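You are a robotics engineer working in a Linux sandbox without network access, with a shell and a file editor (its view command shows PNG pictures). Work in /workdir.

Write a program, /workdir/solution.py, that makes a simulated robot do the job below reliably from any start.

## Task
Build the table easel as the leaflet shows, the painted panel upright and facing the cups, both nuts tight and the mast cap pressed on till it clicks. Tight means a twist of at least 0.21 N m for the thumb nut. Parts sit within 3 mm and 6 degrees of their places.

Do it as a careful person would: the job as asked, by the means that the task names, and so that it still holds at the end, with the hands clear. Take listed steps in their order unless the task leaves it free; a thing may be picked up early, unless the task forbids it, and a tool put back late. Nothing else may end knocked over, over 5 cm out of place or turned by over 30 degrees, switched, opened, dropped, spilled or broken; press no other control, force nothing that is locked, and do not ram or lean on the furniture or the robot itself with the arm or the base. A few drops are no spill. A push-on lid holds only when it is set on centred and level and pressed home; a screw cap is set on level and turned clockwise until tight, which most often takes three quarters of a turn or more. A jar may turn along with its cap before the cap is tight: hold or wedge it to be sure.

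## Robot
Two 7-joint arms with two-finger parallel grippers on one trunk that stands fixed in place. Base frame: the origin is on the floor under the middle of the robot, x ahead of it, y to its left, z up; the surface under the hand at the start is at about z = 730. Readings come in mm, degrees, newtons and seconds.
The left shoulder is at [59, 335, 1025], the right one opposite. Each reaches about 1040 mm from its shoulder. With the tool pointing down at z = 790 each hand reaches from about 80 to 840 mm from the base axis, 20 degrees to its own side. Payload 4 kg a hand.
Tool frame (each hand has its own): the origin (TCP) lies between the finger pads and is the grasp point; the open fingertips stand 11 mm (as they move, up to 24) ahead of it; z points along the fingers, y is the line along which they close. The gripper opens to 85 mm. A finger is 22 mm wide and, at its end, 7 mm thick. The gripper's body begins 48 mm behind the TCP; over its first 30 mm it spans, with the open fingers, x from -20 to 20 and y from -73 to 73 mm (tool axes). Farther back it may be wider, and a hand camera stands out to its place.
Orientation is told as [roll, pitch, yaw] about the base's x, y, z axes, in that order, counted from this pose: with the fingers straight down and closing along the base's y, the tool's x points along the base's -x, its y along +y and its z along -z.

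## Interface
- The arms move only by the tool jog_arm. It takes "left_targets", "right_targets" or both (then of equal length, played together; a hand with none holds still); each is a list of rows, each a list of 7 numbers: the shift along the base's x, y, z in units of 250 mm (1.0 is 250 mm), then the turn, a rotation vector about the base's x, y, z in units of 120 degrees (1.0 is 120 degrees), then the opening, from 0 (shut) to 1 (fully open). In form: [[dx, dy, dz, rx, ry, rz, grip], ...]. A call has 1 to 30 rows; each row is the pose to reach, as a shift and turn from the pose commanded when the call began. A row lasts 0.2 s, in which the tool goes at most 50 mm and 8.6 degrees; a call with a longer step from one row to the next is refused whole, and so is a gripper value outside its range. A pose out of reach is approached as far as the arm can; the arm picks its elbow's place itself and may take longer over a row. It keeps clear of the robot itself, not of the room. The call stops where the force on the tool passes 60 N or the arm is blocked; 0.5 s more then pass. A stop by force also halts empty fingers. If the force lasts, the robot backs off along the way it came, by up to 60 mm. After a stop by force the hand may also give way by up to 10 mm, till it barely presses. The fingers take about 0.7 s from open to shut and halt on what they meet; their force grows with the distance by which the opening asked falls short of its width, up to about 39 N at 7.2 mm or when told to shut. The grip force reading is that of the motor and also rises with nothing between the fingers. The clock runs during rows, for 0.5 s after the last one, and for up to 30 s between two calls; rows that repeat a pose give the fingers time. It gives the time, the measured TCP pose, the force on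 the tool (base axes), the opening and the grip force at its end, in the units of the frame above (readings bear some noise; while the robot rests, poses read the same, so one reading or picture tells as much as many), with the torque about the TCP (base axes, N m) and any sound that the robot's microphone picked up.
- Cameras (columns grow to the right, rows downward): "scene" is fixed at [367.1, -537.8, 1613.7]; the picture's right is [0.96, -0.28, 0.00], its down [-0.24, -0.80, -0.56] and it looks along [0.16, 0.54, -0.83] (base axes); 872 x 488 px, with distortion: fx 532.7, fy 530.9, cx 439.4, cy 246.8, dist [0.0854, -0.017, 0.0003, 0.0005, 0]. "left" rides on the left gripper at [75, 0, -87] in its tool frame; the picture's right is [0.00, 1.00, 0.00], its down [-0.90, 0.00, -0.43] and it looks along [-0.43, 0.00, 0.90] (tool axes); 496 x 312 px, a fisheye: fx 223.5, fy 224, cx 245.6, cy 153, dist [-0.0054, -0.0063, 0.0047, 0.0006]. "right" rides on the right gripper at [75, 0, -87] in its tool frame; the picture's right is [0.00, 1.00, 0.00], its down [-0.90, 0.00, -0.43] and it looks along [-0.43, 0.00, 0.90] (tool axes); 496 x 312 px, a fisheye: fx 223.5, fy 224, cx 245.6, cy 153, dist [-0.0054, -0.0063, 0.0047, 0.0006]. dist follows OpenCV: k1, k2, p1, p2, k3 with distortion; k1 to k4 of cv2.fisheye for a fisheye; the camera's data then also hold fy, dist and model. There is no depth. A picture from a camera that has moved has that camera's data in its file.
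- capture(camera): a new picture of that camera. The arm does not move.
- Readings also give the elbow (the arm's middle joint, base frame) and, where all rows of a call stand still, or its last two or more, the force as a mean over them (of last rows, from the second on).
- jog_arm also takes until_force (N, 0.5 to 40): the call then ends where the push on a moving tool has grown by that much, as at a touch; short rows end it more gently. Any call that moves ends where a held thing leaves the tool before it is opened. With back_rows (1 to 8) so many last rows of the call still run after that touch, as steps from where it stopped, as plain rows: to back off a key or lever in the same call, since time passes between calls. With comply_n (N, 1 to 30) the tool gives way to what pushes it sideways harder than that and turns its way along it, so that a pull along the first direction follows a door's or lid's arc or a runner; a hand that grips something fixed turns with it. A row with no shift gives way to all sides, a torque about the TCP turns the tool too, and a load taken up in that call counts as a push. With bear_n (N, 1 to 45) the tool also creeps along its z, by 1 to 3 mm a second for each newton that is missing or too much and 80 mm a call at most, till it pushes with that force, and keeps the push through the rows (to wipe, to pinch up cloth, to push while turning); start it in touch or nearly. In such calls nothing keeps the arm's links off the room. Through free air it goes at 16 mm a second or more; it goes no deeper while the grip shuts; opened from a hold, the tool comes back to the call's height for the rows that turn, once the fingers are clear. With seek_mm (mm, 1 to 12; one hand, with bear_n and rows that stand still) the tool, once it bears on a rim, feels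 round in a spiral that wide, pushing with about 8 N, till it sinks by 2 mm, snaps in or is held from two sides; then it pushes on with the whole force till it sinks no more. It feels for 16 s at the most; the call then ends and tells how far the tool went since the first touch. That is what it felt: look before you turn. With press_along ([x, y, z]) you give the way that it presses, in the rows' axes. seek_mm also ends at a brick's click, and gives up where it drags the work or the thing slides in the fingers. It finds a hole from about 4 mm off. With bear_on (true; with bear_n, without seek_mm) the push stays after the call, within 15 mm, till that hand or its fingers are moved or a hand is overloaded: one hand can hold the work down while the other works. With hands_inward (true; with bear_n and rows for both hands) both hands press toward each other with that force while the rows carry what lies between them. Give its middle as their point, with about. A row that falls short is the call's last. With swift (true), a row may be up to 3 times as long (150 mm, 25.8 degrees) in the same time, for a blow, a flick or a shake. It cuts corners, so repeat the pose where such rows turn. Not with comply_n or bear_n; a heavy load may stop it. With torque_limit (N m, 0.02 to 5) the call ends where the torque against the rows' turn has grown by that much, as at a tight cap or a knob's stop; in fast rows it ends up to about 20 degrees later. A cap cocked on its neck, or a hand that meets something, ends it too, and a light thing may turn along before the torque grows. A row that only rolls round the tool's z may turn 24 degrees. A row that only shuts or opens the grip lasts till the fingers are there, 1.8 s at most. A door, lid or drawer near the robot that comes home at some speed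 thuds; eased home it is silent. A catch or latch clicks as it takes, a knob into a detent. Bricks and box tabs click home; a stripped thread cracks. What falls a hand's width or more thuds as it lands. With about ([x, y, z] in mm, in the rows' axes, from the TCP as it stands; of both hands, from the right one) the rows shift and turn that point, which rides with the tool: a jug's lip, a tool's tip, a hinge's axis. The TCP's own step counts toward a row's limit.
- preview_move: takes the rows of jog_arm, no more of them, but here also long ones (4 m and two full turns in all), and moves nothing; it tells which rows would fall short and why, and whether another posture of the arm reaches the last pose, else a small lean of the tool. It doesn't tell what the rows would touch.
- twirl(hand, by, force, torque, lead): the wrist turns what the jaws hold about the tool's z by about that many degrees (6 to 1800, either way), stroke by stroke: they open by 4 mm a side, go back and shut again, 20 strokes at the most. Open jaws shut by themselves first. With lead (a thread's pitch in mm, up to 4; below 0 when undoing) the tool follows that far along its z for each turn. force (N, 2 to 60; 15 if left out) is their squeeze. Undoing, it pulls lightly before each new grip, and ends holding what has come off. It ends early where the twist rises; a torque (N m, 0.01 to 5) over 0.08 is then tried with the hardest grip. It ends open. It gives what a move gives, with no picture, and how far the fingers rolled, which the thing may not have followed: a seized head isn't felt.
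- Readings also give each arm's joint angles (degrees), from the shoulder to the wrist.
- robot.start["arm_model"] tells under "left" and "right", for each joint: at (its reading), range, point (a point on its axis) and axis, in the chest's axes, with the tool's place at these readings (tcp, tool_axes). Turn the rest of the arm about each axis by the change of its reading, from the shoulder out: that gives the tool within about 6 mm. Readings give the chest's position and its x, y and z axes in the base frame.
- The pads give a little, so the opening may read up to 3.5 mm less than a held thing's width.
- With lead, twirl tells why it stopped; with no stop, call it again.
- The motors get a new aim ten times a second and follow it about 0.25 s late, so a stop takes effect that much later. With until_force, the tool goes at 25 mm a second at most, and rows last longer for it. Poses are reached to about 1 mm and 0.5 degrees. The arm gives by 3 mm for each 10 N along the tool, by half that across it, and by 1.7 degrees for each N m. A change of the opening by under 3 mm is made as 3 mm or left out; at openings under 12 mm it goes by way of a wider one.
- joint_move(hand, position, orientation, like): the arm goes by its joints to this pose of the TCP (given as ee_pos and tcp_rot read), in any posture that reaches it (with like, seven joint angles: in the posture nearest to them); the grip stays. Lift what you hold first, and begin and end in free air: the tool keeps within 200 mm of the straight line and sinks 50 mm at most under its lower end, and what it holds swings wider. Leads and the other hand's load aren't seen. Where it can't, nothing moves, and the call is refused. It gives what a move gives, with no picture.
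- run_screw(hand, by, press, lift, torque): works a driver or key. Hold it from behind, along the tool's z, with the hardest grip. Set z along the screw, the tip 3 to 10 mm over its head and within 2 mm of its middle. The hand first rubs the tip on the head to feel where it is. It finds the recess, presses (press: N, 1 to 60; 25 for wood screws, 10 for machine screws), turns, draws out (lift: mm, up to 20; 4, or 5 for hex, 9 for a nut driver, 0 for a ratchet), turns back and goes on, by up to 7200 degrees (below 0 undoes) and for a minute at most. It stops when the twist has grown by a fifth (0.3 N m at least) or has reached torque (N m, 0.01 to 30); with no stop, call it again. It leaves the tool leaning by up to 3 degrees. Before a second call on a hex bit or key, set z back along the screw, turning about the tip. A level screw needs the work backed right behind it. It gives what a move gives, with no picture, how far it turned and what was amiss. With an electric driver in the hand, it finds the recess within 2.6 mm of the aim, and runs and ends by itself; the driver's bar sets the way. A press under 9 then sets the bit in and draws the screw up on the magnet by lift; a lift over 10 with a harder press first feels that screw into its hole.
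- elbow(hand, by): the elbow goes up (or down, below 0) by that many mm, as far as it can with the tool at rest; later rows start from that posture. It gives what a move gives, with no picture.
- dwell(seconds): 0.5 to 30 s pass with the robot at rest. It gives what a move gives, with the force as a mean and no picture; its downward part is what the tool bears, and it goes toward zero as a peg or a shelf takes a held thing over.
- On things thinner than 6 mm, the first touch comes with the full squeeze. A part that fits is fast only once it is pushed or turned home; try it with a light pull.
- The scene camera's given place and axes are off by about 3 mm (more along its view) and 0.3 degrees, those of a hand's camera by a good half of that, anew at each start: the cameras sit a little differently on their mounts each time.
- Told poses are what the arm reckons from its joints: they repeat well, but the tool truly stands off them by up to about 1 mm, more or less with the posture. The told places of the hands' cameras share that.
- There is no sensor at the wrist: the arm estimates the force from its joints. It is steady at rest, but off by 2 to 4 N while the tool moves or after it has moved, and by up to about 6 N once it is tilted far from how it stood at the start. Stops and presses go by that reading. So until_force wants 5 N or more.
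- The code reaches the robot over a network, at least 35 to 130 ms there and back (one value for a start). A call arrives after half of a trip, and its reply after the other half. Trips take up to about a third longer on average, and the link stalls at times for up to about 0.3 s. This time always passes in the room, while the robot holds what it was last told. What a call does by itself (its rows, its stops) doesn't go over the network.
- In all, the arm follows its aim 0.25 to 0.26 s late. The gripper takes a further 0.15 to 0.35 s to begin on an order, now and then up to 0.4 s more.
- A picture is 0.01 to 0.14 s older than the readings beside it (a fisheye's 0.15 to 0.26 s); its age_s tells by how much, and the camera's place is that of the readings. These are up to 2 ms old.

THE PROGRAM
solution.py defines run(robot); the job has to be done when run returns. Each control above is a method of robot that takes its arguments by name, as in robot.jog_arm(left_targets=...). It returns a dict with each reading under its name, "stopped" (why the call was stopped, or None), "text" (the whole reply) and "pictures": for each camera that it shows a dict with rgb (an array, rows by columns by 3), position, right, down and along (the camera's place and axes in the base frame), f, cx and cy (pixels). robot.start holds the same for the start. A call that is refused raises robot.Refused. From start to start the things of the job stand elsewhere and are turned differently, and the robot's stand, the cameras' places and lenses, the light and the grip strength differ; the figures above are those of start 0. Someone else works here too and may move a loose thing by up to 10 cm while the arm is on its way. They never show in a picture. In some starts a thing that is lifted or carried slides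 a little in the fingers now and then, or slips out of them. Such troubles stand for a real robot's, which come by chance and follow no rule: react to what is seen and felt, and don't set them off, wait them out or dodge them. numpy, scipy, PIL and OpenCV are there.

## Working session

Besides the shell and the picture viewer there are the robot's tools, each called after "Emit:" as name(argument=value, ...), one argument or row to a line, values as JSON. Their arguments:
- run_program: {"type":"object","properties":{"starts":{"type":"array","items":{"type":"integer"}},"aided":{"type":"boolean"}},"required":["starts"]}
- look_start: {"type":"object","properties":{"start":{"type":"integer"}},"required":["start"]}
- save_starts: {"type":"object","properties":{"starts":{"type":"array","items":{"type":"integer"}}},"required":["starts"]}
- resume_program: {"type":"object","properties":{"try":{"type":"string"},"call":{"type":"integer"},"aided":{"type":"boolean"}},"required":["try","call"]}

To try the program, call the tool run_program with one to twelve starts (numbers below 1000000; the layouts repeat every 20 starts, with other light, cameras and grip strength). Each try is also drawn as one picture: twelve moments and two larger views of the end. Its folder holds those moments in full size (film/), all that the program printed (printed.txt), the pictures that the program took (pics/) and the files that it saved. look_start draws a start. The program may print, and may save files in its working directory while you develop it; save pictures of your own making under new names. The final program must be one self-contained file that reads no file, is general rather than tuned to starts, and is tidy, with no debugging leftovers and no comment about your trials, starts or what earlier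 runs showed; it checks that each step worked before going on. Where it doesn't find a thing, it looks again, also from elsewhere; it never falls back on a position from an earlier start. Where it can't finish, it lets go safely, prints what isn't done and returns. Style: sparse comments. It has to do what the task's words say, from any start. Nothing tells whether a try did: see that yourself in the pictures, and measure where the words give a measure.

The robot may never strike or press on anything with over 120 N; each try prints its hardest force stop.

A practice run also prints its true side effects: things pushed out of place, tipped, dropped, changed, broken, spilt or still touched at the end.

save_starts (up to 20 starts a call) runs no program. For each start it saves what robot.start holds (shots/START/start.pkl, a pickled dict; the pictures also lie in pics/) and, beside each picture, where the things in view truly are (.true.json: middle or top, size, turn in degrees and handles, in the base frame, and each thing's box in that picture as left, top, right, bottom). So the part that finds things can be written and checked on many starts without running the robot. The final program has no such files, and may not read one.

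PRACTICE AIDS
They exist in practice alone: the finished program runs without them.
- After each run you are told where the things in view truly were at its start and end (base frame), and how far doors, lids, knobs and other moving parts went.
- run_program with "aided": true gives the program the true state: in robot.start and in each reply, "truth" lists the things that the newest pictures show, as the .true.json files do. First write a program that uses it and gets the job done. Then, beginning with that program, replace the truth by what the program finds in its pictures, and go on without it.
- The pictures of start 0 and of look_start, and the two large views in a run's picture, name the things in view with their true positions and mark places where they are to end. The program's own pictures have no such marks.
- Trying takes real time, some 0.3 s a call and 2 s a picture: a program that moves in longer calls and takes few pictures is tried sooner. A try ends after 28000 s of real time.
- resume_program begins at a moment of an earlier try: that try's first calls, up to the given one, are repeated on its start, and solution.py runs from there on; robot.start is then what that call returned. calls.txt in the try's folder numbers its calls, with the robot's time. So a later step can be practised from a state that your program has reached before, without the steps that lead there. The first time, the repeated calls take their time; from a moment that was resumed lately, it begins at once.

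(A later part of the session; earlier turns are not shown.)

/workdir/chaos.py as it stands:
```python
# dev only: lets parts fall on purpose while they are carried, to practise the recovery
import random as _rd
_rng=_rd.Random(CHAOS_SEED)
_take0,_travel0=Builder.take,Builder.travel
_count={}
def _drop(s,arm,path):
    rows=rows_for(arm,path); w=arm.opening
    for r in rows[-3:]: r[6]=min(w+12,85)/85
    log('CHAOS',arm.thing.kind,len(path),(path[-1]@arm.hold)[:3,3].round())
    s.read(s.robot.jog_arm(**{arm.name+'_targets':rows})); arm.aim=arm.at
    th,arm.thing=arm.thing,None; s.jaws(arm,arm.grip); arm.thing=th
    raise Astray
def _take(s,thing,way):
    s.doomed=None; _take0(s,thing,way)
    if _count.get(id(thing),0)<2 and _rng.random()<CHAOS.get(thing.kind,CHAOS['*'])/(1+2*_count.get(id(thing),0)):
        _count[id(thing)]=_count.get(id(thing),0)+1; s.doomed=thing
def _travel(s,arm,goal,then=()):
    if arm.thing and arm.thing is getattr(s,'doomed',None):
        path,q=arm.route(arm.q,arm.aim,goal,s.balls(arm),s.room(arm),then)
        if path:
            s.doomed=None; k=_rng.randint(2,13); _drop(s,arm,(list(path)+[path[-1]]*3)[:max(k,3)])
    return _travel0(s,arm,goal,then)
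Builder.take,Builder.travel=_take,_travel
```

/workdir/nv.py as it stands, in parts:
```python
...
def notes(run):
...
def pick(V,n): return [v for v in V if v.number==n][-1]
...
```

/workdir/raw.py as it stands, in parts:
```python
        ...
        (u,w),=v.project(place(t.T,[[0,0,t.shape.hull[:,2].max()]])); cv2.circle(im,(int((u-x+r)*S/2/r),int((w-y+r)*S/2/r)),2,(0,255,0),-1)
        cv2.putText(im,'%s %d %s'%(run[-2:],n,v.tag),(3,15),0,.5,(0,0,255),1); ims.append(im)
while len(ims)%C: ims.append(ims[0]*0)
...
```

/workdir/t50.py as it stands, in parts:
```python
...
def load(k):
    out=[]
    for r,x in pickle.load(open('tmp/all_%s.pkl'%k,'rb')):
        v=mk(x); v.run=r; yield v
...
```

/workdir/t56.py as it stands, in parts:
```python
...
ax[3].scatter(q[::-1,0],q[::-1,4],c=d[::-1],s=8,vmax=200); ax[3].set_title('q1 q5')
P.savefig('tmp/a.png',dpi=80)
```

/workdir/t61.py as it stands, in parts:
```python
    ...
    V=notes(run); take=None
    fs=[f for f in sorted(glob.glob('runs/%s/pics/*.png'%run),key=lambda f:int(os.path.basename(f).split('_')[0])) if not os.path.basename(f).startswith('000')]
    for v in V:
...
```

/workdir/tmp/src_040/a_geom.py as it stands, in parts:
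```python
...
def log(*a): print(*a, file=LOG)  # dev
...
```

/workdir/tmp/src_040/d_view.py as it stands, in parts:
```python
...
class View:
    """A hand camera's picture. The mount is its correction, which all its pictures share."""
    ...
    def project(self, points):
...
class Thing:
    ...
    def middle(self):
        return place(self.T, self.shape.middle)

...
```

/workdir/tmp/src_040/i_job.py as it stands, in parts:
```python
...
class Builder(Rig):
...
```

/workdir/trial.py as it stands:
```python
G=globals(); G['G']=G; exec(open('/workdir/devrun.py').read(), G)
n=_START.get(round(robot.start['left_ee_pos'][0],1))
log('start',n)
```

```bash
cd /workdir && cat > t60.py <<'E'
from nv import *
import glob,json
ims=[]
for run in ('040_start118','040_start126'):
    V=notes(run); v=pick(V,40); peg=min(v.focus,key=lambda t:t.middle[1])
    fs=[f for f in sorted(glob.glob('runs/%s/pics/*.png'%run),key=lambda f:int(os.path.basename(f).split('_')[0])) if not os.path.basename(f).startswith('000')]
    for n in range(40,47):
        pic=json.load(open(fs[n][:-3]+'json')); pic['rgb']=cv2.imread(fs[n])[...,::-1].copy()
        pic={k:np.array(x) if isinstance(x,list) else x for k,x in pic.items()}
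        w=View(pic,v.tool,v.width,v.mount); uv=w.project(peg.middle[None]+[-15,0,-10])[0]
        im=cv2.resize(cv2.getRectSubPix(w.rgb,(90,90),tuple(map(float,uv))),(210,210),interpolation=cv2.INTER_CUBIC)[...,::-1].copy()
        cv2.putText(im,'%s %d %s'%(run[-3:],n,os.path.basename(fs[n])[:5]),(3,15),0,.5,(0,0,255),1); ims.append(im)
cv2.imwrite('tmp/a.png',np.vstack([np.hstack(ims[:7]),np.hstack(ims[7:])]))
E
python t60.py; for d in runs/0{24,25,26,28,30,37,40}_start*; do echo -n "${d##*start}:"; awk '/^==/{s=$2 $3} /not there|gone #/{printf "%s@%s ", s, $1}' $d/log.txt | sed "s/[(')]//g" | cut -c1-40 | tr '\n' ' '; echo -n " "; done; echo; sed -n '1,400p' runs/040_start118/calls.txt | awk '$2>219 && $2<280' | awk '{printf "%s:%s%s ",$1,$2,substr($4,1,1)}'
```

```text
12:upright,1@110   13: 15:washer,-1@344   16: 17:upright,1@70   18:upright,1@148   2: 23: 29: 34: 6: 7: 40: 41: 44: 45: 48: 49: 50: 51: 54: 56:upright,-1@104   57: 59: 49: 62:@46   63: 64: 66:cup,-1@998   67: 72: 73:upright,-1@45   74:cup,-1@1143   75: 76: 78: 80: 81:ledge,0@175   82:@92   83: 84:nut,1@589   85: 86: 87: 88:mast,0@773   89: 90:ledge,0@249 cup,1@1188   91:cup,-1@1081   100:cup,1@1127   101: 102:@73   103: 92: 93: 94: 95: 96: 97: 98:cup,1@1142   99:upright,1@162   104: 105: 106: 107: 108: 109: 110:cap,0@1119 cap,0@1278   111: 112:upright,-1@45 cup,-1@1147   113:nut,1@529   114: 115: 116: 117: 118: 119:upright,1@167   120:nut,-1@313   121: 122: 123: 124:upright,1@78   125:rail,0@332 mast,0@1915   126: 127: 
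132:220.0j 133:220.0c 134:221.9j 135:221.9c 136:229.1j 137:232.5j 138:232.5p 139:232.5c 140:233.6j 141:235.5j 142:237.6j 143:237.6c 144:238.8j 145:240.9j 146:240.9p 147:241.0c 148:242.8j 149:242.9c 150:246.5j 151:247.5j 152:248.4j 153:251.3j 154:252.7j 155:254.3j 156:255.7j 157:257.5j 158:258.9j 159:260.7j 160:262.2j 161:264.5j 162:266.7j 163:269.6j 164:269.7c 165:274.9j 166:276.2j 167:277.5j 168:277.6c 
```

View /workdir/tmp/a.png

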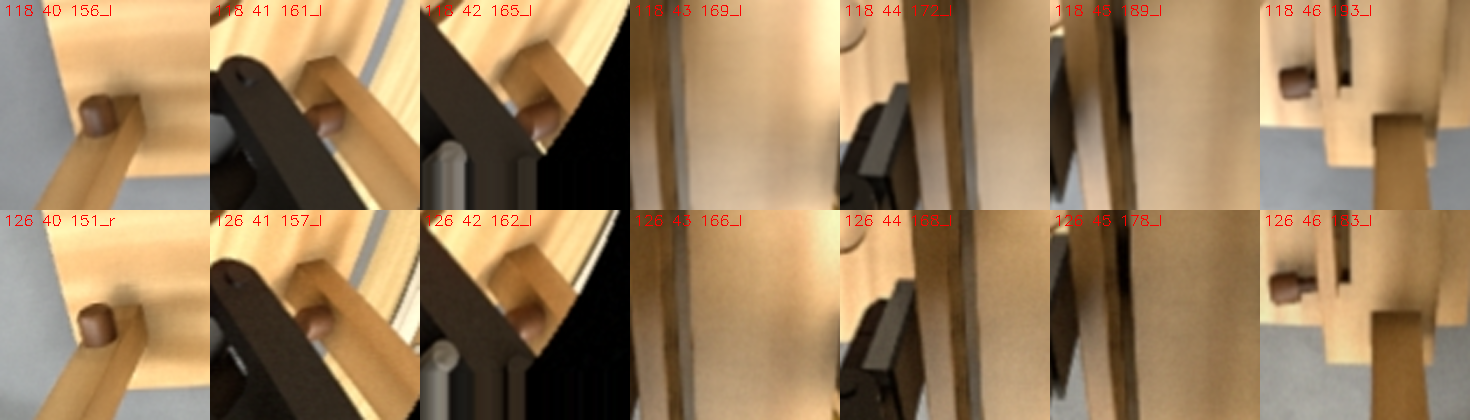

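```bash
cd /workdir && cat > exp_pop.py <<'E'
def _b(s):
    r=s.robot
    def say(tag):
        rep=r.capture(camera='scene')
        log(tag,[(q['name'][-6:],np.round(q['centre'],1).tolist(),q.get('tilt'),q.get('yaw')) for q in rep['truth'] if q['name'].endswith(('peg','upright','ledge')) and q['centre'][2]>760])
    say('start')
Builder.build=_b
Builder.leave=lambda s:None
class _P:
    def __init__(s,r,st): s._r=r; s.start=st
    def __getattr__(s,k): return getattr(s._r,k)
_init0=Builder.__init__
Builder.__init__=lambda s,robot:_init0(s,_P(robot,__import__('pickle').load(open('/workdir/shots/107/start.pkl','rb'))))
E
echo "exec(open('/workdir/exp_pop.py').read(), G)" >> trial.py; grep -v " miss\|caught\|home False" tmp/l.txt | sed -n '10,400p' | grep -v "sight\|STOP\|turn \|slip\|unwound" | cut -c1-130 | head -30
```

```text
misfit
800 stage #[100] nut m0.68
808 inspect #[101] nut m0.77
 moved upright 17 69 241 4 [ 1. -2.5 0. 1.2 1. 0.7]
831 review #[102, 103] base m0.00 upright m0.72 upright m0.50 peg m0.00 peg m0.00 ledge m0.24 rail m0.00 washer m0.09 washer m0.41
plan ('nut', 1) right w26.7 [0. 0. 8.5] c13.5 (z[ 0.2 0.1 -1. ] x[-0.9 -0.3 -0.3] s278) (z[ 0.2 0.2 -1. ] x[-0.7 -0.7 -0.3] s661) 
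851 take #[104] nut m0.70 [ 0.4 0.1 0. -0. -0. -0. ]
 grip 27.2 26.7 [-0.48 0.18 0.47 0.06 -0.15 0.28] [-0.38 0.28 0.17]
 moved upright -1 1 68 17 [ 1.2 -2. -0.1 1.2 0.7 -0. ]
 moved upright -10 11 173 18 [-1. -2.9 -0. 2.2 0.1 -1.2]
 home True left 5.3 off [-0.1 0.3 0. ] [ 0.6 -0.2 0.4] [-0.21 0.37 -0.02]
 home True left 5.3 off [0.3 0.5 0. ] [0.7 0.5 0.9] [-0.28 0.05 0.11]
 home True left 5.4 off [-0.2 1.5 0. ] [-1. -0.6 1.1] [-0.21 -0.01 0.01]
 home True left 5.4 off [0.3 2.4 0. ] [ 0.1 -0.2 1.1] [-0.33 0.18 -0.01]
misfit
978 stage #[115] nut m0.69
986 inspect #[116] nut m0.77
1008 review #[117, 118] base m0.00 upright m0.62 upright m0.23 peg m0.00 peg m0.00 ledge m0.10 rail m0.00 washer m0.06 washer m0.4
plan ('nut', 1) right w26.7 [0. 0. 8.5] c13.5 (z[ 0.2 0.1 -1. ] x[-0.9 -0.3 -0.3] s277) (z[ 0.2 0.2 -1. ] x[-0.7 -0.7 -0.3] s661) 
1028 take #[119] nut m0.71 [-0. -0.6 -0.1 0. -0. -0. ]
 grip 26.8 26.7 [-0.34 -0.18 0.46 -0.33 0.06 0.32] [-0.24 -0.08 -0.04]
 home True left 5.4 off [ 0.6 -0.5 -0. ] [ 0.3 -1.5 1.3] [-0.12 0.25 0.15]
misfit
1142 stage #[130] nut m0.64
1149 inspect #[131] nut m0.74
1172 review #[132, 133] base m0.00 upright m0.42 upright m0.05 peg m0.00 peg m0.00 ledge m0.02 rail m0.00 washer m0.01 washer m0.2
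plan ('nut', 1) right w26.7 [0. 0. 8.5] c13.5 (z[ 0.3 0.1 -1. ] x[-0.9 -0.2 -0.3] s276) (z[ 0.2 0.2 -1. ] x[-0.7 -0.7 -0.3] s661) 
1192 take #[134] nut m0.71 [ 0.2 0. -0. 0. -0. -0. ]
 grip 27.2 26.7 [ 0.55 0.03 0.6 0.08 -0.05 0.03] [0.55 0.13 0.2 ]
 home True left 5.4 off [ 0. -0.1 -0. ] [-0.7 0.3 0.9] [-0.31 0.08 0.06]
```

Emit:
resume_program(
  try="040_start118",
  call=164,
  aided=true,
)

```text
start 118: the program ran to its end; ended at 270 s after 1 calls; force stops 0; side effects: easel ledge is still touched; picture: runs/041_start118/film.png
truly, at the start (base frame, mm): easel upright middle [552.0, 290.0, 752.0], turned -90.0 degrees; thick washer middle [415.0, -85.0, 752.0], turned -90.0 degrees; white water cup middle [392.0, -306.0, 759.0], turned 121.0 degrees; easel upright middle [552.0, 346.0, 752.0], turned -90.0 degrees; thick washer middle [415.0, -135.0, 752.0], turned -90.0 degrees; white water cup middle [726.0, -149.0, 747.0], turned 36.0 degrees; dark peg middle [503.0, -75.0, 750.0], turned -90.0 degrees; dark peg middle [503.0, -127.0, 750.0], turned -90.0 degrees; dark peg middle [487.0, -179.0, 750.0], turned -90.0 degrees; grooved ledge middle [425.0, 105.0, 757.0], turned -90.0 degrees; easel cross rail middle [565.0, 407.0, 753.0], turned 9.0 degrees; short mast middle [462.0, 477.0, 749.0], turned -90.0 degrees; painted panel middle [648.0, -195.0, 817.0], turned -90.0 degrees; panel clamp middle [404.0, 375.0, 749.0], turned 76.0 degrees; thumb nut middle [366.0, -117.0, 742.0], turned -17.0 degrees; thumb nut middle [568.0, -221.0, 749.0], turned 94.0 degrees
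truly, at the end (base frame, mm): easel upright middle [610.0, 15.0, 850.0], turned -90.0 degrees; thick washer middle [415.0, -85.0, 752.0], turned -90.0 degrees; white water cup middle [392.0, -306.0, 759.0], turned 121.0 degrees; easel upright middle [610.0, 195.0, 850.0], turned -90.0 degrees; thick washer middle [415.0, -135.0, 752.0], turned -90.0 degrees; white water cup middle [726.0, -149.0, 747.0], turned 36.0 degrees; dark peg middle [576.0, 21.0, 775.0], turned -75.0 degrees; dark peg middle [487.0, -179.0, 750.0], turned -92.0 degrees; grooved ledge middle [602.0, 105.0, 917.0], turned -90.0 degrees; easel cross rail middle [565.0, 407.0, 753.0], turned 9.0 degrees; painted panel middle [647.0, -195.0, 817.0], turned -90.0 degrees; panel clamp middle [404.0, 375.0, 749.0], turned 76.0 degrees; thumb nut middle [366.0, -117.0, 742.0], turned -18.0 degrees; thumb nut middle [568.0, -221.0, 749.0], turned 94.0 degrees; easel base middle [576.0, 105.0, 755.0], turned -90.0 degrees; table easel board middle [540.0, 105.0, 744.0], turned -90.0 degrees
```

```bash
cd /workdir && head -3 trial_chaos.py > trial.py && cat trial.py && wc -l src/*.py && cat build.sh
```

```text
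G=globals(); G['G']=G; exec(open('/workdir/devrun.py').read(), G)
n=_START.get(round(robot.start['left_ee_pos'][0],1))
log('start',n)
   107 src/a_geom.py
   188 src/b_shape.py
    71 src/c_parts.py
   268 src/d_view.py
   356 src/e_find.py
   190 src/f_arm.py
   201 src/g_plan.py
   393 src/h_rig.py
  1047 src/i_job.py
  2821 total
#!/bin/bash
# build.sh [final]: joins src/*.py; 'final' strips the lines marked '# dev'
cd /workdir
if [ "$1" = final ]; then cat src/*.py | grep -v '# dev$' | cat -s > tmp/s.py; python - <<'P'
import re
s=''.join(l for f in sorted(__import__('glob').glob('/workdir/src/*.py')) for l in open(f) if not l.rstrip().endswith('# dev'))
open('/workdir/solution.py','w').write(re.sub(r'\n{4,}','\n\n\n',s))
P
else cat src/*.py > solution.py; fi
python -m py_compile solution.py && wc -l solution.py
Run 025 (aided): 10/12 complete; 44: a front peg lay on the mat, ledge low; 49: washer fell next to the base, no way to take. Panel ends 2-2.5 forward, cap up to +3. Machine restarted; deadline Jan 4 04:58
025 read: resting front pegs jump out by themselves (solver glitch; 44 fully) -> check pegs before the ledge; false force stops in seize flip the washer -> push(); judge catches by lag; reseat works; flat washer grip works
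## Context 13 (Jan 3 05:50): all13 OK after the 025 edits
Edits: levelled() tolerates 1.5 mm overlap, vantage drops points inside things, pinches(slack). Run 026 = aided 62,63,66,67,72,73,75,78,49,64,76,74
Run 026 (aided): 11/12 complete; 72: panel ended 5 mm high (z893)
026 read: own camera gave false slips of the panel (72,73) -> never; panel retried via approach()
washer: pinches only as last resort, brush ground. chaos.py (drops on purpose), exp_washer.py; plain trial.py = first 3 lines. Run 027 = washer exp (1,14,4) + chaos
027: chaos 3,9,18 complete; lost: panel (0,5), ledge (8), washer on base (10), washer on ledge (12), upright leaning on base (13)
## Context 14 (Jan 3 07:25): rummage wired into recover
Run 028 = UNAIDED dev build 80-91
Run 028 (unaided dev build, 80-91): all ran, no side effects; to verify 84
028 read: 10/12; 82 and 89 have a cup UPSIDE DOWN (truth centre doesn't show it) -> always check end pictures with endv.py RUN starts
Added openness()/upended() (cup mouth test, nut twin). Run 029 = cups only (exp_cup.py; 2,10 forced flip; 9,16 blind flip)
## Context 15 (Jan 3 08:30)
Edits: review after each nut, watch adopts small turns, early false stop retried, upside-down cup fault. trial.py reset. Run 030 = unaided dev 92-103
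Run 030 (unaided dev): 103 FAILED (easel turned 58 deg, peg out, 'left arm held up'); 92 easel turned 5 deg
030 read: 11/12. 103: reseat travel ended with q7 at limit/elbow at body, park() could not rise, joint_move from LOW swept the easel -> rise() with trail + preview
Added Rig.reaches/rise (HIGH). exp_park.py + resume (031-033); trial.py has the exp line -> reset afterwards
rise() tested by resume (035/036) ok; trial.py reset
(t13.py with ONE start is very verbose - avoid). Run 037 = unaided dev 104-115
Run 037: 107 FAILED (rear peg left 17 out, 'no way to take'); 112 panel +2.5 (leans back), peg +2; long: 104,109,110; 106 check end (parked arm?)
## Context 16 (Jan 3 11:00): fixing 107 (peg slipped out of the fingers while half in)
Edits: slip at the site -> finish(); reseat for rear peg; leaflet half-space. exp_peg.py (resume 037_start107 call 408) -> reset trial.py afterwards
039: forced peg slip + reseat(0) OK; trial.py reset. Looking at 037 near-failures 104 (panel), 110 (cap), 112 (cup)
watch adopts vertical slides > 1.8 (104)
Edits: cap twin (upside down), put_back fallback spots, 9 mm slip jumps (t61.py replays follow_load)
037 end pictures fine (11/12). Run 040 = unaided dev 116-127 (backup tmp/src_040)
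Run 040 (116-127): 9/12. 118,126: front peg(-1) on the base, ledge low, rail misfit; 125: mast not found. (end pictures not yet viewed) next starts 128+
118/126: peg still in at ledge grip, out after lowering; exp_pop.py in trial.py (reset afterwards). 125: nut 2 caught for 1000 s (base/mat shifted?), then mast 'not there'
```

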